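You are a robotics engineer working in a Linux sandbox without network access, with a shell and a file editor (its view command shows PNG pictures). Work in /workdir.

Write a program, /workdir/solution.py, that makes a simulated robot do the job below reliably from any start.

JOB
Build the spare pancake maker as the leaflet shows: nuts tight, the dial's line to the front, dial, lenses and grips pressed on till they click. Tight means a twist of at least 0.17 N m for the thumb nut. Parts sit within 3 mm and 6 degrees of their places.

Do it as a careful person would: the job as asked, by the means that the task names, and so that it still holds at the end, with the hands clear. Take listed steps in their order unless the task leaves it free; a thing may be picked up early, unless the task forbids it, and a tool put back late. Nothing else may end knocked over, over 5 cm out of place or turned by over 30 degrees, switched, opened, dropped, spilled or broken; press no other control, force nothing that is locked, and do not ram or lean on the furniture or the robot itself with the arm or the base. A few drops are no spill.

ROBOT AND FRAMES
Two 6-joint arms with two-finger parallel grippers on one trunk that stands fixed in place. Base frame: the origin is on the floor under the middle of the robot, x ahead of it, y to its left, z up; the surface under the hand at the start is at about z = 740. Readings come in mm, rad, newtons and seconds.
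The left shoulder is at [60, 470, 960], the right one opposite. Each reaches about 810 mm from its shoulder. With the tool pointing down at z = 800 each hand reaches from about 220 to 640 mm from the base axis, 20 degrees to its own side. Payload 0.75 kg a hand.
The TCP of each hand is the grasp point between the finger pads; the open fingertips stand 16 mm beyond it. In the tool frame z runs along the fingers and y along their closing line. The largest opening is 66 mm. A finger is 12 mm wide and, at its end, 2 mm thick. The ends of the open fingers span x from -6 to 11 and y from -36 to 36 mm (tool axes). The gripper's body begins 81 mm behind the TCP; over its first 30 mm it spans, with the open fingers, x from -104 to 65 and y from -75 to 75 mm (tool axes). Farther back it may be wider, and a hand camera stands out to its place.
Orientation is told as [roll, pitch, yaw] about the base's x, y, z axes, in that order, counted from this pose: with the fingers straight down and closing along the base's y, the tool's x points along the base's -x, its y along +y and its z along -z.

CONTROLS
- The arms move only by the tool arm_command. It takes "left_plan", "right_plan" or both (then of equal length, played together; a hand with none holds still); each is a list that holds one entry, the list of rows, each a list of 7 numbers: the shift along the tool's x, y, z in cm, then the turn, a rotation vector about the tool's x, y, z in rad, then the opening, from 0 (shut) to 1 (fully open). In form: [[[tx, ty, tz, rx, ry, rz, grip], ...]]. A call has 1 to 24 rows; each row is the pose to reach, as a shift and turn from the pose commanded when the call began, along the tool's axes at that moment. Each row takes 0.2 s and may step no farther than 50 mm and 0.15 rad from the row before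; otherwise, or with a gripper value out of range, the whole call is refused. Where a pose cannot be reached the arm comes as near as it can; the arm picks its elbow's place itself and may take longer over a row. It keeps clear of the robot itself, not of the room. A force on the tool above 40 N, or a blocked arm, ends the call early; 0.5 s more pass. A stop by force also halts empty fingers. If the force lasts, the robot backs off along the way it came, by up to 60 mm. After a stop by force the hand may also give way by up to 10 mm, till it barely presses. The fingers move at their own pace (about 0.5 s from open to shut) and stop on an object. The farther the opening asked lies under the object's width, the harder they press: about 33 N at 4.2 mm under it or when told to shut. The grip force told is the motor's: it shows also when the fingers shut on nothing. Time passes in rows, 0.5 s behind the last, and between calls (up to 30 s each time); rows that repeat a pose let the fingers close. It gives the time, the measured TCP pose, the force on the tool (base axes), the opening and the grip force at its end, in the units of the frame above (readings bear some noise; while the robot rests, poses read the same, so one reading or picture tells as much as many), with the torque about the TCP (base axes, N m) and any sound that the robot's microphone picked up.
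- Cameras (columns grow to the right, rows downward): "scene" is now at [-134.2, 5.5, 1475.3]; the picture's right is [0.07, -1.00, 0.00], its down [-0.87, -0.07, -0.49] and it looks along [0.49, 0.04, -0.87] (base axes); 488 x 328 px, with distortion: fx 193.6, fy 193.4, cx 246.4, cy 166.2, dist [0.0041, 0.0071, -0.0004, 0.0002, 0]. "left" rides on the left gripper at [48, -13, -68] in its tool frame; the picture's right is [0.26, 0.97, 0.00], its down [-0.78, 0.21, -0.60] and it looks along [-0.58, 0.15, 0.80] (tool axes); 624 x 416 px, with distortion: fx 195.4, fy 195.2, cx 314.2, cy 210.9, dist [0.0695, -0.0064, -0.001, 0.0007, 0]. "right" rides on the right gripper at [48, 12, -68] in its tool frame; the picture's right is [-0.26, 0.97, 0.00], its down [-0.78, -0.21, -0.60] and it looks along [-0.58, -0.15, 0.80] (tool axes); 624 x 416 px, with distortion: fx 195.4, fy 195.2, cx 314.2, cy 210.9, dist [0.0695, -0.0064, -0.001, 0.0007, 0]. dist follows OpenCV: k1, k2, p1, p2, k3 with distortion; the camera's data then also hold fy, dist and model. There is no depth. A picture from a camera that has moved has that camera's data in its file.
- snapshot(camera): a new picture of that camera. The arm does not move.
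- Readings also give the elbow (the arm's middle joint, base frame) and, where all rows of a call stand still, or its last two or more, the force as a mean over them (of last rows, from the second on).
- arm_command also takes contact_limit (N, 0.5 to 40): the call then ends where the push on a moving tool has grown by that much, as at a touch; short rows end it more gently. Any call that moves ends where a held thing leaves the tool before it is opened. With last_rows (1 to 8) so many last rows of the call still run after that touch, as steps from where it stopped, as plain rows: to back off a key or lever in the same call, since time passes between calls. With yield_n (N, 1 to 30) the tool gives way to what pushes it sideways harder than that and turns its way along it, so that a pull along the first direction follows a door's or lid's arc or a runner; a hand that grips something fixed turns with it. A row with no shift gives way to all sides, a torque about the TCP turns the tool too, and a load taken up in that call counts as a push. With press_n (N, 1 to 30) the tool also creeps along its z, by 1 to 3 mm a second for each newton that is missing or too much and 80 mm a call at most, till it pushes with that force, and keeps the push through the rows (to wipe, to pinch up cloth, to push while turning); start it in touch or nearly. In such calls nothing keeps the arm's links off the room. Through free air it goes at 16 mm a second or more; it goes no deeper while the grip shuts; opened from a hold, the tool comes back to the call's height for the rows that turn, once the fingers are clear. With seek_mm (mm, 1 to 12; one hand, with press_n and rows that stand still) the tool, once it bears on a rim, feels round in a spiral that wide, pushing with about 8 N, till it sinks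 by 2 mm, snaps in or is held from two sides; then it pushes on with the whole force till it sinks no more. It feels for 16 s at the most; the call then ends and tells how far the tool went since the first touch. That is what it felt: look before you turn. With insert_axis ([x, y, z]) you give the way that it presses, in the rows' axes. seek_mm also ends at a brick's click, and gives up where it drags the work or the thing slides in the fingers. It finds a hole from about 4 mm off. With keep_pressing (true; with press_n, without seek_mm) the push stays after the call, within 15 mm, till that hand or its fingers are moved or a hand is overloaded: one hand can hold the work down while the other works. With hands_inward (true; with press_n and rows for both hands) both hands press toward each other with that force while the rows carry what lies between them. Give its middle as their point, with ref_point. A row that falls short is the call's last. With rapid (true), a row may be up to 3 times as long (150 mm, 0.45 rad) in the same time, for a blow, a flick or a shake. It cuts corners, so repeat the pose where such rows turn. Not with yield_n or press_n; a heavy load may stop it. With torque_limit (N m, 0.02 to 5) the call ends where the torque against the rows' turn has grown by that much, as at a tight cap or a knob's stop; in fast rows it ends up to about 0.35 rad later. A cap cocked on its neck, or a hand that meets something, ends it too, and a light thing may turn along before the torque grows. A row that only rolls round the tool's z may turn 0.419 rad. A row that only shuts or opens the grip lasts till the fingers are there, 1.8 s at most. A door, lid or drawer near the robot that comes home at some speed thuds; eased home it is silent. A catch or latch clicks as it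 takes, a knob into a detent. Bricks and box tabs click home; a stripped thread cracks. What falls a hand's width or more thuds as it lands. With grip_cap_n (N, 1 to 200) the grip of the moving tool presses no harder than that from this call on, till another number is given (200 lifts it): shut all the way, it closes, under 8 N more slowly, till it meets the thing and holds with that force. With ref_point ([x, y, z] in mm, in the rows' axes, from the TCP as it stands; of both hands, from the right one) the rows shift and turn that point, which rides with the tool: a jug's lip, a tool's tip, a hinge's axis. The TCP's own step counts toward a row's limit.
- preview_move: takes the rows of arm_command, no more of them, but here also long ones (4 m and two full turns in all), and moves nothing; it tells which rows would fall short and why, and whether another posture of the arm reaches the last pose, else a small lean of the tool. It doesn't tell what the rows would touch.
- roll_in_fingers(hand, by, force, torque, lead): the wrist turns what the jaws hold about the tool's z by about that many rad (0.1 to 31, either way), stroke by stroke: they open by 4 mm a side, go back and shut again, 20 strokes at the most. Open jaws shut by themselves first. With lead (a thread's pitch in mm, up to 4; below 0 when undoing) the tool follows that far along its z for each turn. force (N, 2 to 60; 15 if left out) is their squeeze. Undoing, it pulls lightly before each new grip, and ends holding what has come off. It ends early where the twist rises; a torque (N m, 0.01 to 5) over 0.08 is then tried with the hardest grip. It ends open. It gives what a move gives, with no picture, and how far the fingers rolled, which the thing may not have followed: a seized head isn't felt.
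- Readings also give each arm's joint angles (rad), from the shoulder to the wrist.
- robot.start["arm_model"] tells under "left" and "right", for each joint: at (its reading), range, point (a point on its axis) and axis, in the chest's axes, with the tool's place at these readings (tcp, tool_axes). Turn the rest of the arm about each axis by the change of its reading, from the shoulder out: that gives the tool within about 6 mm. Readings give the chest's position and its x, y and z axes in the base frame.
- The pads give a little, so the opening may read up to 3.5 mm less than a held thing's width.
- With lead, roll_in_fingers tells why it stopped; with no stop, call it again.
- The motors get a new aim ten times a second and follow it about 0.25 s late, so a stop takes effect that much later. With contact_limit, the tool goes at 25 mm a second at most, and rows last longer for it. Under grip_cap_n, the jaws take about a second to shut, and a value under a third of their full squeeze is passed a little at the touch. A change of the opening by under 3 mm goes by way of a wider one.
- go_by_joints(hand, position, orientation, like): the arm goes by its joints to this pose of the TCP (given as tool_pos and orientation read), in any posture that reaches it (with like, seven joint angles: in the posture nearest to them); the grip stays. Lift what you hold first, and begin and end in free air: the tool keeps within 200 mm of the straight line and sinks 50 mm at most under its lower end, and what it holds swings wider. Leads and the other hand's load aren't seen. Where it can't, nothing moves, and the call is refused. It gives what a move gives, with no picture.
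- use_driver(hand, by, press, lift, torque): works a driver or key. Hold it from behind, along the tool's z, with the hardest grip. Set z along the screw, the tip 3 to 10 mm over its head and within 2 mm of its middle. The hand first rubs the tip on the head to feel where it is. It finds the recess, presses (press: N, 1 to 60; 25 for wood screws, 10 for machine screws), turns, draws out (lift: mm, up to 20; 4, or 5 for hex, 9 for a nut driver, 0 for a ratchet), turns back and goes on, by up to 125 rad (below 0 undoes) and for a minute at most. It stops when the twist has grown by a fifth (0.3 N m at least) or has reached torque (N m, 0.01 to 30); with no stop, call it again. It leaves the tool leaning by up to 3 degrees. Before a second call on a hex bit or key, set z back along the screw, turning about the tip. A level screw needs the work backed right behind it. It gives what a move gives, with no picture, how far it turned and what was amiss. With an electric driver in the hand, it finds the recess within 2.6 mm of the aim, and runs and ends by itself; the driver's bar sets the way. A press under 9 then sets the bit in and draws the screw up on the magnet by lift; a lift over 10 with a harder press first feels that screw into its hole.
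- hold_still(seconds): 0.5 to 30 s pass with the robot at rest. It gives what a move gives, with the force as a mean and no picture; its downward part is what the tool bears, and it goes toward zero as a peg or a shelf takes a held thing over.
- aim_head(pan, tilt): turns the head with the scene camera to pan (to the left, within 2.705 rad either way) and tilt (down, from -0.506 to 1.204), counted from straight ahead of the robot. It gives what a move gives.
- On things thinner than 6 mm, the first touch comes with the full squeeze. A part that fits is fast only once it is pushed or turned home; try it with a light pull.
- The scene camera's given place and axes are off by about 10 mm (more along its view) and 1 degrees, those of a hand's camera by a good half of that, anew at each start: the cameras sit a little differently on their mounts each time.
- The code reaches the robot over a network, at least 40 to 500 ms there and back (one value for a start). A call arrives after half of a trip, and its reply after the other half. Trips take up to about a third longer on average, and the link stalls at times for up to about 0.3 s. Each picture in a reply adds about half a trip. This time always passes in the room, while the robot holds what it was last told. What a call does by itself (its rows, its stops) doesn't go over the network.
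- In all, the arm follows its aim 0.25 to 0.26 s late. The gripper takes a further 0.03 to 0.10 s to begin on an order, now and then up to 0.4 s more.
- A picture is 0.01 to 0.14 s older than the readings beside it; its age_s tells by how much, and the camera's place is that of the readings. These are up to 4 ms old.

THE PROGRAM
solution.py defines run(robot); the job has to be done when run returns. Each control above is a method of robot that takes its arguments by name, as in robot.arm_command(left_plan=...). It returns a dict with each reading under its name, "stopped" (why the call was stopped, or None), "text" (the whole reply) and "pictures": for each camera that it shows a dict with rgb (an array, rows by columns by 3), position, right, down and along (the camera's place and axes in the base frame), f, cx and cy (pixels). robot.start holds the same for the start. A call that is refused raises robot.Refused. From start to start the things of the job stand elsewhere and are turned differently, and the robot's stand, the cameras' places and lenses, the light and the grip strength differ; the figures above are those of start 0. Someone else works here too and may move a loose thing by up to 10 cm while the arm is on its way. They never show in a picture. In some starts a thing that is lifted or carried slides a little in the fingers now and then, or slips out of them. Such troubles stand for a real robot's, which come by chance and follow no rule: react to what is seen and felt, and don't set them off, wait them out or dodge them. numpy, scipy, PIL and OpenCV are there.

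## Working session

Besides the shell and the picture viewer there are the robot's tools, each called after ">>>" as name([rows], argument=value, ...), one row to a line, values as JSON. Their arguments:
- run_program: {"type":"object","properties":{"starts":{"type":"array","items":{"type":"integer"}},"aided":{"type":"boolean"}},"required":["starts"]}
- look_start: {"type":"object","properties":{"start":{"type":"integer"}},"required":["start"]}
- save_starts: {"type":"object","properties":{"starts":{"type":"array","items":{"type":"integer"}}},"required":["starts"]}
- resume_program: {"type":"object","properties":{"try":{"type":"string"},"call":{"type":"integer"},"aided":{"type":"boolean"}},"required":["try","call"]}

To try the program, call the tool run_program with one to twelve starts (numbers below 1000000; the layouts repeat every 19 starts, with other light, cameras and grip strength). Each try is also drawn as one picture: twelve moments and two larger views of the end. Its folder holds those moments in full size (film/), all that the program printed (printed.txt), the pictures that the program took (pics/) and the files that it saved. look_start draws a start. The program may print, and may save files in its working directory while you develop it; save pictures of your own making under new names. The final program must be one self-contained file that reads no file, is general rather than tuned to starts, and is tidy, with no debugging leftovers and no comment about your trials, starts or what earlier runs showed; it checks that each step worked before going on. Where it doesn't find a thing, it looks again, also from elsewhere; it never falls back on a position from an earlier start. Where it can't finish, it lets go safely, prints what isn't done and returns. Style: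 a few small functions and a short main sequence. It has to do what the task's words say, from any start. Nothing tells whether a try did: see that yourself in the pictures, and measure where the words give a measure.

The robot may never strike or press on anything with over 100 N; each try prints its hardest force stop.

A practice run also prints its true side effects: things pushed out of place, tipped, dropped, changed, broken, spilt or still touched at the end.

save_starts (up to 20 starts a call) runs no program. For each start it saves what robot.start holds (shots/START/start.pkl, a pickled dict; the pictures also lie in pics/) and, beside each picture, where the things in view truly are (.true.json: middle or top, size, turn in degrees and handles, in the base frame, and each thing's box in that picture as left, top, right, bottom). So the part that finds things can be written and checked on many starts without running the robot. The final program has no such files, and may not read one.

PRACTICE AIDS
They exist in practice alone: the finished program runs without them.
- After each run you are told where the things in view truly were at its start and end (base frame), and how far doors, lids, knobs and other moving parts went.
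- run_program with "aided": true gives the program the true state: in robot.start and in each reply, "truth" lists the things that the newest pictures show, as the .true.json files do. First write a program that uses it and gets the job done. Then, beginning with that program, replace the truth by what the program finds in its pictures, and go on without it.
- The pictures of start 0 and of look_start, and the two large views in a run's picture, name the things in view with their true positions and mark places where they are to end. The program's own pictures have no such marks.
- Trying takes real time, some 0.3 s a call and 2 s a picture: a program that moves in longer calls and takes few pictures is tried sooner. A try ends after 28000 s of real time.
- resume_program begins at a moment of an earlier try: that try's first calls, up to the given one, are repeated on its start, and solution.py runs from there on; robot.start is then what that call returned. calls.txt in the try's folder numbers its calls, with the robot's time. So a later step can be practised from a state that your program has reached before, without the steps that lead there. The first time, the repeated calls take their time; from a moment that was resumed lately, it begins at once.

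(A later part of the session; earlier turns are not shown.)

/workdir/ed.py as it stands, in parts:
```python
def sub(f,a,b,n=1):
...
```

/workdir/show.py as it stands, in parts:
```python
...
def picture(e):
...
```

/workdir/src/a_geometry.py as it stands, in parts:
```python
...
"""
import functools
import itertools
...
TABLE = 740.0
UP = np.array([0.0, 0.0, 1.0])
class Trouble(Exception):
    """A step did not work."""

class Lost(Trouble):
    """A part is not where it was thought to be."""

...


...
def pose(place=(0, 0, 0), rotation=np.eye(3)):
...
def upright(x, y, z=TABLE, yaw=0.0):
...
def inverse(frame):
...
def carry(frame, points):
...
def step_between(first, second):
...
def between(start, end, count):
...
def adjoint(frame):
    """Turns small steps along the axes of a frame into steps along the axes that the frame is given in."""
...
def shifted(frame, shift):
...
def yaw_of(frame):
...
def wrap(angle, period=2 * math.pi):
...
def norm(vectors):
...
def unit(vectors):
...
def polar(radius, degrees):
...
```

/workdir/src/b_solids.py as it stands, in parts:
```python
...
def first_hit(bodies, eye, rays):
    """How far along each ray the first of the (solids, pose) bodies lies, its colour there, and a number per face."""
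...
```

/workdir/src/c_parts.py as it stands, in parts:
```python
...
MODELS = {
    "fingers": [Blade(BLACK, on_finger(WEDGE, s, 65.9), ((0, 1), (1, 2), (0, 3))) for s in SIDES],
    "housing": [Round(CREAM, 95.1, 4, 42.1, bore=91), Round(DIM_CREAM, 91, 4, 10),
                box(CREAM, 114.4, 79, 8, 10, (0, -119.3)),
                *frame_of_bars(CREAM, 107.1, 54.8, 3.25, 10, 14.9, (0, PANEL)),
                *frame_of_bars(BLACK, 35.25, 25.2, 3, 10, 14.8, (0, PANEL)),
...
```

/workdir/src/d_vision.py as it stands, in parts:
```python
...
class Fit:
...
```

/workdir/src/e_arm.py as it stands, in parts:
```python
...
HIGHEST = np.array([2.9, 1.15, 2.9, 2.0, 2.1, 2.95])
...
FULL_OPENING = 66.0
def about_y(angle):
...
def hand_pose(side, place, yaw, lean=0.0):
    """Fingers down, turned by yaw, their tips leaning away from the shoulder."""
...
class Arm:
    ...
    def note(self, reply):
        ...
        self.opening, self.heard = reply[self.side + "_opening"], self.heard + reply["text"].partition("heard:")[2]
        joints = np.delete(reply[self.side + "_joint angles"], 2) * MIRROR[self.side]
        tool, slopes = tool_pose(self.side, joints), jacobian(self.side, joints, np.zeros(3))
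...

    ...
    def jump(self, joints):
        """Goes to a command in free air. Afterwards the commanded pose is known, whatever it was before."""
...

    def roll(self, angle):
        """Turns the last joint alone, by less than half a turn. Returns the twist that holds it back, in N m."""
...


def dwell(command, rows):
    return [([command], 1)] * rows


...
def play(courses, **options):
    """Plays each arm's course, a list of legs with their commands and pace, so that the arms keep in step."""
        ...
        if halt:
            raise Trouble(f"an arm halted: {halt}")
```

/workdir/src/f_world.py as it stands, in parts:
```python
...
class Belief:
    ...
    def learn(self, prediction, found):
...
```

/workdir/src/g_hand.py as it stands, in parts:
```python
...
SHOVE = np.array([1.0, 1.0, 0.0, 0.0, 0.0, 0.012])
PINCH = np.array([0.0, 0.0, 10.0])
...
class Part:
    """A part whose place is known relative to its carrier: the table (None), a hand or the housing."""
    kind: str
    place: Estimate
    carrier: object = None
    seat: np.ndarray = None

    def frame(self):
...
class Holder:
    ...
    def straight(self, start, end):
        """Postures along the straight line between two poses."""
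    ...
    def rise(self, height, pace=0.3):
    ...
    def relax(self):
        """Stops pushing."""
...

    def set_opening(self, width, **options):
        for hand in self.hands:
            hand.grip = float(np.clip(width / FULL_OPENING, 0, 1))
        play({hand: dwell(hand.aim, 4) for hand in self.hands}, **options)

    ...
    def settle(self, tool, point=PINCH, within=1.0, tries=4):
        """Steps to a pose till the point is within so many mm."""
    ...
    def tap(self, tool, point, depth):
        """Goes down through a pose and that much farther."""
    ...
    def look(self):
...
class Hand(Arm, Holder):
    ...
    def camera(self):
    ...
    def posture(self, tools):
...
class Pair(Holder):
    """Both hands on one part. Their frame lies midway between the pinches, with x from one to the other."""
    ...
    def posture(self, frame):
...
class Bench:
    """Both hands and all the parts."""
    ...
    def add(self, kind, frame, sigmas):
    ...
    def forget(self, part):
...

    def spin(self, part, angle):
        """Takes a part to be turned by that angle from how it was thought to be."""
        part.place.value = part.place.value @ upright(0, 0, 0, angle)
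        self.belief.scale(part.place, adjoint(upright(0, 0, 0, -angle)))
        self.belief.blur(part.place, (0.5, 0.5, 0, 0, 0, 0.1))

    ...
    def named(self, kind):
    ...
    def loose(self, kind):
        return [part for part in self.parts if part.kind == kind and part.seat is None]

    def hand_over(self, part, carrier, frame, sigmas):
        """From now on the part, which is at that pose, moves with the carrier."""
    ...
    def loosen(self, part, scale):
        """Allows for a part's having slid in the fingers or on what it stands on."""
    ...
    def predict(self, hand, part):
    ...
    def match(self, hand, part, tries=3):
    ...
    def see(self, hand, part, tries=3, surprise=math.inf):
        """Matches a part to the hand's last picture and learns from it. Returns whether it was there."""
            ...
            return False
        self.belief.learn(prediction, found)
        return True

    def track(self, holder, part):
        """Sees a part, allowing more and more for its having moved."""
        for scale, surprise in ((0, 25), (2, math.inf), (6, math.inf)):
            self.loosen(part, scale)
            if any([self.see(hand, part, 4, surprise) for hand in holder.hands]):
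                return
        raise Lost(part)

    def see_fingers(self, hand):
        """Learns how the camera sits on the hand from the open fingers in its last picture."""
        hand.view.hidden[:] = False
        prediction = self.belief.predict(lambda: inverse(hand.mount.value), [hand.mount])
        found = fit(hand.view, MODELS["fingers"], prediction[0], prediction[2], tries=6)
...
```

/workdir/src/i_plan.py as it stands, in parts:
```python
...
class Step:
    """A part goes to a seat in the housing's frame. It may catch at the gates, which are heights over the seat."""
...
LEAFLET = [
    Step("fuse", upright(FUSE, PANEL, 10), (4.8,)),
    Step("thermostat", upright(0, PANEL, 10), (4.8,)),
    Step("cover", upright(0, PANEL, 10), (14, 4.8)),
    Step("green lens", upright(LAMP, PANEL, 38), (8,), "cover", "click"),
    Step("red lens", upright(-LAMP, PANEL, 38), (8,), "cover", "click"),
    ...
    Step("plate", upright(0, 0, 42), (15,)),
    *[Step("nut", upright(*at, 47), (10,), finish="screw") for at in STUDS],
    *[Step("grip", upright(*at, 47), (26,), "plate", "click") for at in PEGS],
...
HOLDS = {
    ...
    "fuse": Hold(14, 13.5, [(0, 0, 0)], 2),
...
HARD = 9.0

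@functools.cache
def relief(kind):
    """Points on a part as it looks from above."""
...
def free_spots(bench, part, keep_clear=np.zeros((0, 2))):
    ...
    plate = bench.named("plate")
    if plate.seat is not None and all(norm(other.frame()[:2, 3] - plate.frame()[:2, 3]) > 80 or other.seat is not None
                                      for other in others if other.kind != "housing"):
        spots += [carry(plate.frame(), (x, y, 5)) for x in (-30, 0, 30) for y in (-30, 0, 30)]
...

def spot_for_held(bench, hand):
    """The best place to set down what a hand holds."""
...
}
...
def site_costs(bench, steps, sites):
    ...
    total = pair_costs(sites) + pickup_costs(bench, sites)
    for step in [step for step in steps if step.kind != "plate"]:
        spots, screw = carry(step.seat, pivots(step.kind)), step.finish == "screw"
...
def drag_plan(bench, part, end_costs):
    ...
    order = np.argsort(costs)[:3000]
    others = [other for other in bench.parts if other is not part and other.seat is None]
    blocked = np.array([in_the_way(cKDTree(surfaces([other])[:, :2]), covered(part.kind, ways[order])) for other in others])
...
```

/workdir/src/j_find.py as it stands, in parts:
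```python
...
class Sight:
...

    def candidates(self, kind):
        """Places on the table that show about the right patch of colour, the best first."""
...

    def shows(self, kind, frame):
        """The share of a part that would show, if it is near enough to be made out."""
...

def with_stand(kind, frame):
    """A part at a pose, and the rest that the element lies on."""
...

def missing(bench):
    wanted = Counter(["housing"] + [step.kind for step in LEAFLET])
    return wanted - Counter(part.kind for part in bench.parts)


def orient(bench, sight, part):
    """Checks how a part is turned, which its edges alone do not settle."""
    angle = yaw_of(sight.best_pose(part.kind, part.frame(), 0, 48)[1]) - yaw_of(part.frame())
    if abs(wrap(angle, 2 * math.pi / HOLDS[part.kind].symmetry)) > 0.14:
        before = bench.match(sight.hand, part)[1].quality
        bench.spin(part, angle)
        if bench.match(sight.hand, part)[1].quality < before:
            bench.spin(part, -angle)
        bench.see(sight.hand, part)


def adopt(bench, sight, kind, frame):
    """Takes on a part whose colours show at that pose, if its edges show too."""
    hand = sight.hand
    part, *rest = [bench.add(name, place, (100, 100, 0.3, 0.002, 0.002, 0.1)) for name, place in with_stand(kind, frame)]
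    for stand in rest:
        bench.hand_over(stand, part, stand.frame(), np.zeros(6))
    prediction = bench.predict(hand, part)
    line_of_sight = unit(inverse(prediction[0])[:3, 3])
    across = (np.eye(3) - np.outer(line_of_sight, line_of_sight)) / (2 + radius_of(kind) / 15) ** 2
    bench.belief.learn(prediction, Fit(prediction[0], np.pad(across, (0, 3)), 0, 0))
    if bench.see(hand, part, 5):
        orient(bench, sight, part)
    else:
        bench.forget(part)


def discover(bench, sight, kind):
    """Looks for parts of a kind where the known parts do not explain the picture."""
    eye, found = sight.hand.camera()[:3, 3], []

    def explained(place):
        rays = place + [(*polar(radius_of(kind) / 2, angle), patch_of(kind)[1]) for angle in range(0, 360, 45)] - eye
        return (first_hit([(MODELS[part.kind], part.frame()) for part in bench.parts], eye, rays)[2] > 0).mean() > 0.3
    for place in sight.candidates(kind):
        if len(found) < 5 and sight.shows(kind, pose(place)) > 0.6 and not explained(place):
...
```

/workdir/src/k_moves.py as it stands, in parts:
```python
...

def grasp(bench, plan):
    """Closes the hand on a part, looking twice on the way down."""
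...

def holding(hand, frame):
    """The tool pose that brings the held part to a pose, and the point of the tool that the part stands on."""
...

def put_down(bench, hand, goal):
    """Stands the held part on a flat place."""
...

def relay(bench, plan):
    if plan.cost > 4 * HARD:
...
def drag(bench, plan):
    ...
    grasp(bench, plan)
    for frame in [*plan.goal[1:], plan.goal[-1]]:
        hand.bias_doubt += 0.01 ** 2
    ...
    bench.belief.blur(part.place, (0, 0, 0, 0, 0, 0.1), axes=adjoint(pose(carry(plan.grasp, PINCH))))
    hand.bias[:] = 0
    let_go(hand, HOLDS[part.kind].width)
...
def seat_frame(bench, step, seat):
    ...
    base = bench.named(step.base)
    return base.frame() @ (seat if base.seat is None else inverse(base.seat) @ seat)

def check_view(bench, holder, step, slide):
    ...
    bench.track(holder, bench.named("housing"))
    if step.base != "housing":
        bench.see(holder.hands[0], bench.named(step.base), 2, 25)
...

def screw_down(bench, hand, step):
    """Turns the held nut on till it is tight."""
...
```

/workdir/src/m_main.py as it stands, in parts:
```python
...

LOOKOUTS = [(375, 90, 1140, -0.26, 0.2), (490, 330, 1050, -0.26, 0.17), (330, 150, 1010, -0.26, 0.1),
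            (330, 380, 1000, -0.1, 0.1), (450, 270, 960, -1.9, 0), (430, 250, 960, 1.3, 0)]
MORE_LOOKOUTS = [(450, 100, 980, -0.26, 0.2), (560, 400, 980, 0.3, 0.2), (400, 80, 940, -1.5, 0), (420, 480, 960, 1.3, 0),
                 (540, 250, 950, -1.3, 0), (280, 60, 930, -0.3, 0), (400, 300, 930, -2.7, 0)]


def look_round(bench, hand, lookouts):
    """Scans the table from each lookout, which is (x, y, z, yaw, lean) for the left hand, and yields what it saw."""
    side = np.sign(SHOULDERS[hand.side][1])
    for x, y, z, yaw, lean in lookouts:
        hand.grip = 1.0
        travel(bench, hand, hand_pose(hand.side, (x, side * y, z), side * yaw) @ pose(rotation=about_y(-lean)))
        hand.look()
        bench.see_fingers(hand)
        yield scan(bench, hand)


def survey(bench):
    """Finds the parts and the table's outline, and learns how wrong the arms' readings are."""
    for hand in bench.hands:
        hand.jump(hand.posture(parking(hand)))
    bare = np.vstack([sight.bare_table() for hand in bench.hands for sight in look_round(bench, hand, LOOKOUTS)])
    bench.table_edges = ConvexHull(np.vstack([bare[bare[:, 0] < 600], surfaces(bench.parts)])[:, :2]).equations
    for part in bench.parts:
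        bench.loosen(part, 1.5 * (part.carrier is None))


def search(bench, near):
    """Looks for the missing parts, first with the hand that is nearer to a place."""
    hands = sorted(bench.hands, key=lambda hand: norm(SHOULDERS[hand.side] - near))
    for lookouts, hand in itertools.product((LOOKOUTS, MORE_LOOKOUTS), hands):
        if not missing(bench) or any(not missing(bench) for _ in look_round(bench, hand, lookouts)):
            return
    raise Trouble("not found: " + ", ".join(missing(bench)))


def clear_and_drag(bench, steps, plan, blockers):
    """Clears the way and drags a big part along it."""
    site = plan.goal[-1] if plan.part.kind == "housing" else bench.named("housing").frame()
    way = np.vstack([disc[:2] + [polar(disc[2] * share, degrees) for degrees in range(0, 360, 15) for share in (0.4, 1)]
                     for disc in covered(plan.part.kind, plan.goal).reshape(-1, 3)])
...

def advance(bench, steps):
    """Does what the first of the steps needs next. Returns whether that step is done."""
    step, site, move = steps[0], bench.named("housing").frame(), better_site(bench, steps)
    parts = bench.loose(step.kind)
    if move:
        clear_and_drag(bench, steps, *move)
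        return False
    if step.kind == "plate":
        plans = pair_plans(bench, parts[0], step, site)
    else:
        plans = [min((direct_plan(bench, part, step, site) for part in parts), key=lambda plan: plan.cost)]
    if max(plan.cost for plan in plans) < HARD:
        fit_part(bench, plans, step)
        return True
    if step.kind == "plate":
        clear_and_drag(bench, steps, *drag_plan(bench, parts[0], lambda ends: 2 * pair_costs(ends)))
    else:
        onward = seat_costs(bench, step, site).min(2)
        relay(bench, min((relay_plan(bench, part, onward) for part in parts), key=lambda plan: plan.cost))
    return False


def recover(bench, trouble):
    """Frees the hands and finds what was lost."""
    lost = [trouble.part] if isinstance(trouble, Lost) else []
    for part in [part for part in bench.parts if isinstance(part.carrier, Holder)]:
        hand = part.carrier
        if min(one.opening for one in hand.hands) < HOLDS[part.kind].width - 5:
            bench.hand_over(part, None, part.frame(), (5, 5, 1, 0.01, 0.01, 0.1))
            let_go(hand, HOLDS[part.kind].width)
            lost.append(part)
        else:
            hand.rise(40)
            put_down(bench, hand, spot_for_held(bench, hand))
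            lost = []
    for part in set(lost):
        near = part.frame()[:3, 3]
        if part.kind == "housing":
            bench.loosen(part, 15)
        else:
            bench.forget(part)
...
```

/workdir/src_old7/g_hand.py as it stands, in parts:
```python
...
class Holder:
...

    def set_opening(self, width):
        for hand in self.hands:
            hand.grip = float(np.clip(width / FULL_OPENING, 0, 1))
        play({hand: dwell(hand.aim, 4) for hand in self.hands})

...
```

```bash
cd /workdir
cat > p1.py <<'EOF'
from ed import *
between('a_geometry.py','class Lost(Trouble):','# ----','''class Halt(Trouble):
    """A move was stopped before its end."""


''')
# arm
sub('e_arm.py','''        joints = np.delete(reply''','''        self.twist = reply[self.side + "_wrist_torque"][2]
        joints = np.delete(reply''')
between('e_arm.py','    def roll(self, angle):','def dwell(','''    def roll(self, angle, pace=2.9, **options):
        """Turns the last joint alone."""
        parts = int(abs(angle) / 3) + 1
        for _ in range(parts):
            rolled = self.aim + (0, 0, 0, 0, 0, angle / parts)
            play({self: [([rolled], pace), *dwell(rolled, 2)]}, **options)

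    def shut(self, force=200):
        self.grip = 0.0
        play({self: dwell(self.aim, 4)}, grip_cap_n=force)


''')
sub('e_arm.py','raise Trouble(f"an arm halted: {halt}")','raise Halt(f"an arm halted: {halt}")')
# hand
sub('g_hand.py','def set_opening(self, width, **options):','def set_opening(self, width):')
sub('g_hand.py','dwell(hand.aim, 4) for hand in self.hands}, **options)','dwell(hand.aim, 4) for hand in self.hands})')
sub('g_hand.py','''    """A part whose place is known relative to its carrier: the table (None), a hand or the housing."""''',
'''    """A part whose place is known relative to its carrier: the table (None), a hand or the housing.
    Its home is where it last stood free, and its step is the one that has built it in."""''')
sub('g_hand.py','''    seat: np.ndarray = None
''','''    home: np.ndarray = None
    step: object = None
    tight: bool = False
    lost: bool = False
''')
sub('g_hand.py','part.kind == kind and part.seat is None]','part.kind == kind and not part.step]\n\n    def built_in(self, step):\n        return next((part for part in self.parts if part.step is step), None)')
between('g_hand.py','        self.belief.learn(prediction, found)\n        return True','    def see_fingers','''        self.belief.learn(prediction, found)
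        part.lost = False
        return True

    def track(self, holder, part):
        """Sees a part, or the hot plate on it, allowing more and more for its having moved."""
        shown = [part] + [other for other in self.parts if other.carrier is part and other.kind == "plate"]
        for scale, surprise in ((0, 25), (2, math.inf), (6, math.inf)):
            self.loosen(part, scale)
            if any([self.see(hand, one, 4, surprise) for hand in holder.hands for one in shown]):
                return
        part.lost = True
        raise Trouble(f"the {part.kind} is not where it was")

''')
# plan
sub('i_plan.py','Step("nut", upright(*at, 47), (10,), finish="screw")','Step("nut", upright(*at, 53), (4,), finish="screw")')
sub('i_plan.py','if plate.seat is not None and all(','if plate.step and all(')
sub('i_plan.py','> 80 or other.seat is not None\n                                      for other','> 80 or other.step\n                          for other')
sub('i_plan.py','other is not part and other.seat is None]','other is not part and not other.step]')
between('i_plan.py','def spot_for_held(','# -----','')
sub('i_plan.py','''for step in [step for step in steps if step.kind != "plate"]:''','''for step in [step for step in steps if step.kind != "plate"]:''')
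# find
between('j_find.py','    def candidates(self, kind):','    def shows(self, kind','''    def candidates(self, kind, level):
        """Places at that height over the table that show about the right patch of colour, the best first."""
        colour, height, kernel = patch_of(kind)
        places = FLOOR + UP * level
        score = cv2.filter2D(np.nan_to_num(likeness(self.at(places + UP * height), colour)), -1, kernel)
        peaks = (score >= cv2.dilate(score, np.ones((len(kernel) // 2,) * 2))) & (score > 0.2)
        return places[peaks][np.argsort(-score[peaks])]

    def best_pose(self, kind, frame, slack, count, company=()):
        """Draws a part, with the (kind, pose in its frame) in its company, turned in so many ways, and shifts each
        drawing over the picture by up to slack cells. Returns how much contrast the best one explains, and its pose."""
        eye, cell = self.hand.camera()[:3, 3], (radius_of(kind) + height_of(kind) / 2 + 6) / 28
        span = np.arange(-28 - slack, 29 + slack) * cell
        points = np.stack(np.meshgrid(span, span, height_of(kind) / 2, indexing="ij"), -1)[:, :, 0] + frame[:3, 3]
        seen, rays = contrast(self.at(points)), points[slack:slack + 57, slack:slack + 57].reshape(-1, 3) - eye
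        blur, results = norm(frame[:3, 3] - eye) / self.view.focal[0] / cell, []
        for turned in frame @ turns(count)[:max(count // HOLDS[kind].symmetry, 1)]:
            bodies = [(MODELS[kind], turned)] + [(MODELS[name], turned @ place) for name, place in company]
            colour = np.nan_to_num(first_hit(bodies, eye, rays)[1], nan=180).reshape(57, 57, 3)
            drawn = contrast(tones(cv2.GaussianBlur(colour, (0, 0), blur)))
            gains = 2 * cv2.matchTemplate(seen, drawn, cv2.TM_CCORR) - (drawn ** 2).sum()
            x, y = np.unravel_index(gains.argmax(), gains.shape)
            near = cv2.dilate(norm(drawn), np.ones((9, 9))) > 0.5
            share = gains.max() / ((seen[x:x + 57, y:y + 57][near] ** 2).sum() + 1)
            results.append((gains.max(), share, shifted(turned, (cell * (x - slack), cell * (y - slack), 0))))
        return max(results, key=lambda result: result[0])[1:]

''')
between('j_find.py','def with_stand(kind, frame):','@functools.cache\ndef patch_of','''def company_of(bench, part):
    return [(other.kind, other.place.value) for other in bench.parts if other.carrier is part]


''')
between('j_find.py','def missing(bench):',None,'''def missing(bench):
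    wanted = Counter(["housing"] + [step.kind for step in LEAFLET])
    return wanted - Counter(part.kind for part in bench.parts if not part.lost)


def orient(bench, sight, part):
    """Checks how a part is turned, which its edges alone do not settle."""
    angle = yaw_of(sight.best_pose(part.kind, part.frame(), 0, 48, company_of(bench, part))[1]) - yaw_of(part.frame())
    if abs(wrap(angle, 2 * math.pi / HOLDS[part.kind].symmetry)) > 0.14:
        before = bench.match(sight.hand, part)[1].quality
        bench.spin(part, angle)
        if bench.match(sight.hand, part)[1].quality < before:
            bench.spin(part, -angle)
        bench.see(sight.hand, part)


def confirm(bench, hand, part, frame):
    """Takes a part to be at a pose where its colours show. Returns whether its edges show there too."""
    bench.hand_over(part, None, frame, (100, 100, 0.3, 0.002, 0.002, 0.1))
    prediction = bench.predict(hand, part)
    line_of_sight = unit(inverse(prediction[0])[:3, 3])
    across = (np.eye(3) - np.outer(line_of_sight, line_of_sight)) / (2 + radius_of(part.kind) / 15) ** 2
    bench.belief.learn(prediction, Fit(prediction[0], np.pad(across, (0, 3)), 0, 0))
    return bench.see(hand, part, 5)


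def adopt(bench, sight, kind, frame, company):
    """Takes on a new part if it can be confirmed."""
    part = bench.add(kind, frame, np.zeros(6))
    for name, place in company:
        bench.add(name, place, np.zeros(6)).carrier = part
    if confirm(bench, sight.hand, part, frame):
        orient(bench, sight, part)
    else:
        bench.forget(part)


def discover(bench, sight, kind, level=0.0, company=()):
    """Looks for parts of a kind where the known parts do not explain the picture."""
    eye, found = sight.hand.camera()[:3, 3], []

    def explained(place):
        rays = place + [(*polar(radius_of(kind) / 2, angle), patch_of(kind)[1]) for angle in range(0, 360, 45)] - eye
        known = [(MODELS[part.kind], part.frame()) for part in bench.parts if (part.kind, kind) != ("rest", "element")]
        return (first_hit(known, eye, rays)[2] > 0).mean() > 0.3
    for place in sight.candidates(kind, level):
        if len(found) < 5 and sight.shows(kind, pose(place)) > 0.6 and not explained(place):
            found.append(sight.best_pose(kind, pose(place), 8, 24, company))
    for score, frame in sorted(found, key=lambda pair: -pair[0]):
        if score > 0.3 and missing(bench)[kind] and sight.shows(kind, frame) > 0.85 and not explained(frame[:3, 3]):
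            adopt(bench, sight, kind, frame, company)


def discover_element(bench, sight):
    """The element lies on its rest at first. Once it has been taken from there, it may also lie on the table."""
    level, taken = height_of("rest"), bench.loose("rest")
    discover(bench, sight, "element", level, [] if taken else [("rest", pose(-UP * level))])
    if taken and missing(bench)["element"]:
        discover(bench, sight, "element")


def find_again(bench, sight, housing):
    """Looks for the housing, with all that is built into it, round where it was."""
    before = housing.frame()
    score, frame = sight.best_pose("housing", before, 16, 48, company_of(bench, housing))
    if score > 0.3 and sight.shows("housing", frame) > 0.6 and not confirm(bench, sight.hand, housing, frame):
        bench.hand_over(housing, None, before, 20 * SHOVE)


def drop_phantoms(bench):
    """Forgets what was taken for a small part on the table but belongs to a big one."""
    for big in [part for part in bench.parts if part.kind in FOOTPRINTS and not part.lost]:
        discs = covered(big.kind, big.frame())
        for part in [part for part in bench.parts if part.kind not in FOOTPRINTS and not part.carrier]:
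            if (norm(discs[:, :2] - part.frame()[:2, 3]) < discs[:, 2]).any():
                bench.forget(part)


def scan(bench, hand):
    """Matches the known parts to the hand's last picture, and looks in it for those that are missing."""
    sight = Sight(hand)
    for kind in LARGEST_FIRST:
        for part in bench.loose(kind):
            if part.lost:
                find_again(bench, sight, part)
            elif sight.shows(kind, part.frame()) > 0.5:
                bench.see(hand, part, 4, 40)
    for kind in LARGEST_FIRST:
        if kind == "element" and missing(bench)[kind]:
            discover_element(bench, sight)
        elif missing(bench)[kind] and not any(part.lost for part in bench.parts):
            discover(bench, sight, kind)
        drop_phantoms(bench)
    return sight
''')
# moves
between('k_moves.py','def grasp(bench, plan):','def holding(','''def reach_round(bench, plan):
    """Brings the open fingers round a part, looking twice on the way down."""
    hand, part, hold = plan.hand, plan.part, HOLDS[plan.part.kind]
    planned, clear = part.frame(), min(height_of(part.kind) - hold.height, 16) + 6

    def over(height):
        return shifted(part.frame() @ plan.grasp, UP * height)
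    hand.grip = min((hold.width + 16) / FULL_OPENING, 1.0)
    travel(bench, hand, over(clear + 40))
    hand.look()
    if part.carrier:
        bench.track(hand, part.carrier)
    bench.track(hand, part)
    if not part.carrier and part.kind != "housing":
        orient(bench, Sight(hand), part)
    if norm(step_between(planned, part.frame()) * (1, 1, 1, 0, 0, 40)) > 15:
        raise Trouble(f"the {part.kind} has been moved")
    hand.settle(over(clear + 6), within=2.0)
    hand.look()
    bench.track(hand, part)
    hand.settle(over(clear + 4), within=2.5)
    hand.move((hand.straight(hand.frame(), over(0)), 0.25))
    hand.settle(over(0), within=1.0)


def holds(hand, kind):
    return hand.grip == 0 and HOLDS[kind].width - 4 < hand.opening < HOLDS[kind].width + 3


def grasp(bench, plan):
    """Closes the hand on a part. A small one is drawn to the middle between the fingers."""
    hand, part = plan.hand, plan.part
    reach_round(bench, plan)
    hand.shut()
    if not holds(hand, part.kind):
        raise Trouble(f"the fingers missed the {part.kind}")
    bench.belief.blur(part.place, (0.5, 0.5, 0, 0, 0, 0.01))
    if part.kind not in FOOTPRINTS:
        aside = carry(inverse(hand.frame()) @ part.frame() @ plan.grasp, PINCH)[1]
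        part.place.value = part.place.value @ inverse(part.frame()) @ shifted(part.frame(), -aside * hand.frame()[:3, 1])


def pick(bench, *plans):
    """Lifts a part with one hand or with both, and sees how it sits in the fingers."""
    part = plans[0].part
    for plan in plans:
        grasp(bench, plan)
    for stand in [stand for stand in bench.parts if stand.carrier is part]:
        bench.hand_over(stand, None, stand.frame(), (1, 1, 1, 0, 0, 0))
    if not part.carrier or part.home is None:
        part.home = part.frame()
    holder = plans[0].hand if len(plans) == 1 else Pair([plan.hand for plan in plans])
    bench.hand_over(part, holder, part.frame(), (0.6, 0.6, 0.5, 0.008, 0.008, 0.025 if len(plans) == 1 else 0.005))
    holder.held = part
    for hand in holder.hands:
        hand.weight, hand.weight_at = HOLDS[part.kind].weight / len(plans), PINCH
    holder.rise(30, 0.25)
    holder.look()
    bench.loosen(part, 0.5)
    bench.track(holder, part)
    return holder


def let_go(holder, width):
    holder.held = None
    for hand in holder.hands:
        hand.weight = 0.0
    holder.relax()
    holder.set_opening(width + 8)
    holder.rise(40)


''')
between('k_moves.py','def put_down(','def relay(','''def put_down(bench, holder, goal):
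    """Stands the held part on a flat place."""
    part = holder.held
    travel(bench, holder, holding(holder, shifted(goal, UP * 25))[0])
    holder.look()
    bench.loosen(part, 1)
    with contextlib.suppress(Trouble):
        bench.track(holder, part)
    holder.settle(*holding(holder, shifted(goal, UP * 4)), within=3)
    holder.tap(*holding(holder, goal), 3)
    frame, on_plate = part.frame(), goal[2, 3] > TABLE + 35
    bench.hand_over(part, bench.named("housing") if on_plate else None, upright(*frame[:2, 3], goal[2, 3], yaw_of(frame)),
                    (1, 1, 0.2, 0.002, 0.002, 0.04))
    let_go(holder, HOLDS[part.kind].width)
    holder.look()
    bench.track(holder, part)


''')
between('k_moves.py','''    for frame in [*plan.goal[1:], plan.goal[-1]]:''','''    hand.bias[:] = 0''','''    with contextlib.suppress(Halt):
        for frame in [*plan.goal[1:], plan.goal[-1]]:
            hand.bias_doubt += 0.01 ** 2
            hand.move((hand.straight(hand.frame(), frame @ plan.grasp), 0.15))
    frame = hand.frame() @ inverse(plan.grasp)
    bench.hand_over(part, None, upright(*frame[:2, 3], TABLE, yaw_of(frame)), (1.5, 1.5, 0.2, 0.001, 0.001, 0))
    bench.belief.blur(part.place, (0, 0, 0, 0, 0, 0.1), axes=adjoint(pose(carry(plan.grasp, PINCH))))
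''')
sub('k_moves.py','(seat if base.seat is None else inverse(base.seat) @ seat)','(inverse(base.step.seat) @ seat if base.step else seat)')
sub('k_moves.py','if step.base != "housing":','if step.base in ("cover", "thermostat"):')
between('k_moves.py','def screw_down(',None,'''def sits(bench, holder, part, seat):
    """Whether a part that was let go is seen in its seat; in doubt it is looked at again from higher up."""
    for again in (False, True):
        if again:
            holder.rise(30)
        check_view(bench, holder, part.step, 0)
        part.lost = not any([bench.see(hand, part, 4) for hand in holder.hands])
        miss = step_between(seat_frame(bench, part.step, seat), part.frame())
        miss[5] *= HOLDS[part.kind].symmetry < 24
        if not part.lost and norm(miss[:2]) < 2.6 and abs(miss[2]) < 2.6 and norm(miss[3:]) < 0.1:
            return True
    return False


def fit_part(bench, plans, step):
    """Takes a part to its seat and checks that it is there. A click is proof of that."""
    holder, part, seat = pick(bench, *plans), plans[0].part, plans[0].goal
    holder.heard = ""
    lower(bench, holder, step, seat)
    press_home(holder, step)
    bench.hand_over(part, bench.named("housing"), part.frame(), (0.8, 0.8, 1.0, 0.02, 0.02, 0.02))
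    part.step = step
    let_go(holder, HOLDS[part.kind].width)
    if not sits(bench, holder, part, seat) and step.finish == "rest":
        part.step = None
        raise Trouble(f"the {part.kind} does not sit right")
    part.lost = False
    if step.kind == "plate":
        bench.spin(part, yaw_of(inverse(seat) @ step.seat), 0)


# ---------------------------------------------------------------- screwing a nut down

STROKE, LIGHT_GRIP, TIGHT, NUT_DOWN = 2.75, 14, 0.26, 50.0


def wind_back(bench, hand, nut):
    """Winds the open hand back and centres it on the nut. Returns the twist that the wrist's own friction takes."""
    hand.relax()
    hand.set_opening(42)
    hand.roll(-STROKE - hand.aim[5])
    idle = -hand.twist
    hand.look()
    bench.loosen(nut.carrier, 2)
    bench.belief.blur(nut.place, (0, 0, 1, 0, 0, 0))
    bench.track(hand, nut.carrier)
    bench.track(hand, nut)
    over = nut.frame()[:3, 3] + UP * (HOLDS["nut"].height + 1.5) + PINCH
    hand.settle(hand_pose(hand.side, over, yaw_of(hand.frame()) + math.pi))
    return idle


def meets_twist(hand, pace):
    """One stroke with a light grip. Returns whether a rising twist ended it."""
    hand.shut(LIGHT_GRIP)
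    try:
        hand.roll(STROKE - hand.aim[5], pace, torque_limit=0.14)
    except Halt:
        return True
    return False


def tighten(hand, twist):
    """Turns on in small steps with the full grip. Returns whether that twist was reached."""
    hand.shut()
    for _ in range(min(8, int((HIGHEST[5] - hand.aim[5]) / 0.04))):
        hand.roll(0.04)
        if hand.twist > twist:
            return True
    return False


def screw_down(bench, nut):
    """Turns a nut down its stud till it is tight."""
    plan = best_plan(bench, nut, [None], pick_costs(bench, nut)[..., None])
    hand, idle = plan.hand, []
    reach_round(bench, plan)
    for _ in range(14):
        idle.append(wind_back(bench, hand, nut))
        down = nut.place.value[2, 3] < NUT_DOWN
        if meets_twist(hand, 1.6 if down else 2.9) and down and tighten(hand, np.mean(idle) + TIGHT):
            nut.tight = True
            break
    let_go(hand, HOLDS["nut"].width + 8)
    check_view(bench, hand, nut.step, 0)
''')
sub('g_hand.py','''    def spin(self, part, angle):
        """Takes a part to be turned by that angle from how it was thought to be."""''','''    def spin(self, part, angle, doubt=1.0):
        """Takes a part to be turned by that angle from how it was thought to be."""''')
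sub('g_hand.py','self.belief.blur(part.place, (0.5, 0.5, 0, 0, 0, 0.1))','self.belief.blur(part.place, doubt * np.array([0.5, 0.5, 0, 0, 0, 0.1]))')
sub('a_geometry.py','import functools','import contextlib\nimport functools')
# main
between('m_main.py','LOOKOUTS = [','def clear_and_drag','''LOOKOUTS = [(375, 90, 1140, -0.26, 0.2), (490, 330, 1050, -0.26, 0.17), (330, 150, 1010, -0.26, 0.1),
            (330, 380, 1000, -0.1, 0.1), (450, 270, 960, -1.9, 0), (430, 250, 960, 1.3, 0)]
MORE_LOOKOUTS = [(450, 100, 980, -0.26, 0.2), (560, 400, 980, 0.3, 0.2), (400, 80, 940, -1.5, 0), (420, 480, 960, 1.3, 0),
                 (540, 250, 950, -1.3, 0), (280, 60, 930, -0.3, 0), (400, 300, 930, -2.7, 0)]
ATTEMPTS = 10


def lookouts(bench, places):
    """Each hand with its poses for looking round. The places are (x, y, z, yaw, lean) for the left hand."""
    return [(hand, hand_pose(hand.side, (x, side * y, z), side * yaw) @ pose(rotation=about_y(-lean)))
            for hand, side in zip(bench.hands, (1, -1)) for x, y, z, yaw, lean in places]


def look_from(bench, hand, tool):
    hand.grip = 1.0
    travel(bench, hand, tool)
    hand.look()
    bench.see_fingers(hand)
    return scan(bench, hand)


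def survey(bench):
    """Finds the parts and the table's outline, and learns how wrong the arms' readings are."""
    for hand in bench.hands:
        hand.jump(hand.posture(parking(hand)))
    bare = np.vstack([look_from(bench, *lookout).bare_table() for lookout in lookouts(bench, LOOKOUTS)])
    bench.table_edges = ConvexHull(np.vstack([bare[bare[:, 0] < 600], surfaces(bench.parts)])[:, :2]).equations
    for part in bench.parts:
        bench.loosen(part, 1.5 * (part.carrier is None))


def search(bench):
    """Looks for what is lost or missing, first from where its last known place shows best."""
    lost = [part for part in bench.parts if part.lost]
    near = lost[0].frame()[:3, 3] if lost else np.array([450, 0, TABLE])
    for part in lost:
        if part.kind != "housing":
            bench.forget(part)

    def remoteness(lookout):
        place = carry(inverse(lookout[1] @ lookout[0].mount.value), near)
        return norm(place) * (3 - 2 * unit(place)[2])
    for lookout in sorted(lookouts(bench, LOOKOUTS + MORE_LOOKOUTS), key=remoteness):
        if missing(bench):
            look_from(bench, *lookout)
    if missing(bench):
        raise Trouble("not found: " + ", ".join(missing(bench)))


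''')
between('m_main.py','def advance(bench, steps):',None,'''def advance(bench, steps):
    """Does what the first of the steps needs next."""
    step, site, parts = steps[0], bench.named("housing").frame(), bench.loose(steps[0].kind)
    if bench.built_in(step):
        return screw_down(bench, bench.built_in(step))
    move = better_site(bench, steps)
    if move:
        return clear_and_drag(bench, steps, *move)
    if step.kind == "plate":
        plans = pair_plans(bench, parts[0], step, site)
    else:
        plans = [min((direct_plan(bench, part, step, site) for part in parts), key=lambda plan: plan.cost)]
    if max(plan.cost for plan in plans) < HARD:
        fit_part(bench, plans, step)
    elif step.kind == "plate":
        clear_and_drag(bench, steps, *drag_plan(bench, parts[0], lambda ends: 2 * pair_costs(ends)))
    else:
        onward = seat_costs(bench, step, site).min(2)
        relay(bench, min((relay_plan(bench, part, onward) for part in parts), key=lambda plan: plan.cost))


def free_hands(bench):
    """Puts back what a failed step has left in the hands, and opens them. What has slipped out counts as lost."""
    for part in [part for part in bench.parts if isinstance(part.carrier, Holder)]:
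        holder = part.carrier
        holder.relax()
        for hand in [hand for hand in holder.hands if not holds(hand, part.kind)]:
            hand.weight, hand.grip = 0.0, 0.6
        if any(holds(hand, part.kind) for hand in holder.hands):
            holder.rise(25)
            put_down(bench, holder, part.home)
        else:
            bench.hand_over(part, None, upright(*part.frame()[:2, 3]), SHOVE)
            holder.held, part.lost = None, True
    for hand in bench.hands:
        if hand.grip == 0:
            let_go(hand, max(hand.opening, 20) + 8)


def to_do(bench):
    return [step for step in LEAFLET if not bench.built_in(step) or step.finish == "screw" and not bench.built_in(step).tight]


def work(bench):
    """Gets the hands free and the parts known, and goes on with the leaflet."""
    if bench.table_edges is None:
        survey(bench)
    free_hands(bench)
    search(bench)
    advance(bench, to_do(bench))


def withdraw(bench):
    free_hands(bench)
    for hand in bench.hands:
        park(hand)


def succeeds(action, bench):
    try:
        action(bench)
    except (Trouble, bench.robot.Refused) as trouble:
        print("Setback:", trouble)
        return False
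    return True


def run(robot):
    bench, attempts = Bench(robot), Counter()
    while to_do(bench) and attempts[to_do(bench)[0]] < ATTEMPTS:
        attempts[to_do(bench)[0]] += 1
        succeeds(work, bench)
    any(succeeds(withdraw, bench) for _ in range(3))
    left = [step.kind for step in to_do(bench)]
    print("Not done: " + ", ".join(left) if left else "The pancake maker is built.")
''')
EOF
python p1.py && grep -n "\.seat\b" src/*.py | grep -v "step.seat\|done.seat"; cat t20.py | head -20; cat dev.py | head -12; python - <<'EOF'
import pickle
s=pickle.load(open('/workdir/shots/0/start.pkl','rb')); print({k:(v if k not in('pictures','arm_model','text','truth') else '...') for k,v in s.items()}); print({k:v for k,v in s['pictures']['left'].items() if k!='rgb'})
EOF
```

```text
from dev import *
import dev,time
class R:
    def __init__(s,n): s.start=load(n)
EDGE=[235,205,240,238,245,255,258,250,235,278,205,275,245,243,250,280,295,298,205]
ims=[]
for n in (range(19) if len(sys.argv)<2 else map(int,sys.argv[1:])):
    b=Bench(R(n))
    for k,F in true_parts(truth(n)):
        b.add(k,F,[1]*6)
        if k=='element': b.add('rest',shifted(F,-20*UP),[1]*6)
    if len(b.loose('grip'))<2: b.add('grip',upright(330,-300),[1]*6)
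    b.table_edges=ConvexHull(np.vstack([[(x,y) for x in (EDGE[n],600) for y in (-520,560)],surfaces(b.parts)[:,:2]])).equations
    H=b.named('housing'); out=[]; t=time.time()
    im=np.full((200,400,3),255,np.uint8); P=lambda p:np.c_[(600-p[:,1])/3,(780-p[:,0])/3].astype(int)
    def paint(parts,c):
        q=P(surfaces(parts)); im[q[:,1].clip(0,199),q[:,0].clip(0,399)]=c
    paint(b.parts,(200,200,200))
    def relay(b,r): r.part.place.value=r.goal; out.append(f'R{r.part.kind[:2]}{min(r.cost,99):.0f}'+'^'*int(r.goal[2,3]>750)); paint([r.part],(0,0,255))
    def drag(b,p):
import pickle, json, glob, os, sys
exec(''.join(open(f).read() for f in sorted(glob.glob('/workdir/src/[a-y]_*.py'))))
from tools import load, truth, save, grid
np.set_printoptions(suppress=True,linewidth=200,precision=2)
def overlay(view,rgb,items,s=3,box=None,flip=True):
    im=cv2.resize(rgb,None,fx=s,fy=s,interpolation=cv2.INTER_CUBIC)
    allp=[]
    for k,(solids,frame) in enumerate(items):
        o=Outline(view,solids,frame,[it for j,it in enumerate(items) if j!=k])
        if len(o.points)==0: continue
        px=o.pixels(frame); off,cl=o.match(frame,1.5); allp.append(px)
        for p,d,c in zip(px,off,cl):
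{'stopped': None, 'text': '...', 't': 0.0, 'left_tool_pos': [343.6, 80.7, 1017.7], 'left_orientation': [0.019, 0.014, -0.004], 'left_ft_force': [0.2, -0.7, -0.4], 'left_wrist_torque': [0.02, -0.02, -0.02], 'left_opening': 65.9, 'left_grip_force': 0.1, 'left_joint angles': [0.941, 0.461, 0.0, 1.059, 0.002, 1.646, 0.937], 'left_elbow': [170.0, 318.9, 1202.0], 'right_tool_pos': [390.9, -233.8, 1003.2], 'right_orientation': [-0.012, 0.017, 0.002], 'right_ft_force': [-0.7, 0.3, 0.1], 'right_wrist_torque': [-0.05, 0.03, 0.03], 'right_opening': 65.9, 'right_grip_force': 0.1, 'right_joint angles': [0.62, 0.183, 0.0, 1.525, 0.002, 1.454, 0.616], 'right_elbow': [152.1, -403.9, 1244.1], 'chest position': [-0.0, 0.2, 960.0], 'chest axes': [[1.0, 0.0, 0.0], [0.0, 1.0, 0.0], [0.0, 0.0, 1.0]], 'head pan, tilt': [0.075, 1.063], 'pictures': '...', 'arm_model': '...'}
{'position': array([ 296.2,   67.8, 1086.9]), 'right': array([-0.2508,  0.9678,  0.0224]), 'down': array([0.7848, 0.1897, 0.5901]), 'along': array([ 0.5668,  0.1656, -0.807 ]), 'f': 195.4, 'cx': 314.2, 'cy': 210.9, 'fy': 195.2, 'dist': array([ 0.0695, -0.0064, -0.001 ,  0.0007,  0.    ]), 'model': 'radial', 'age_s': 0.098}
```

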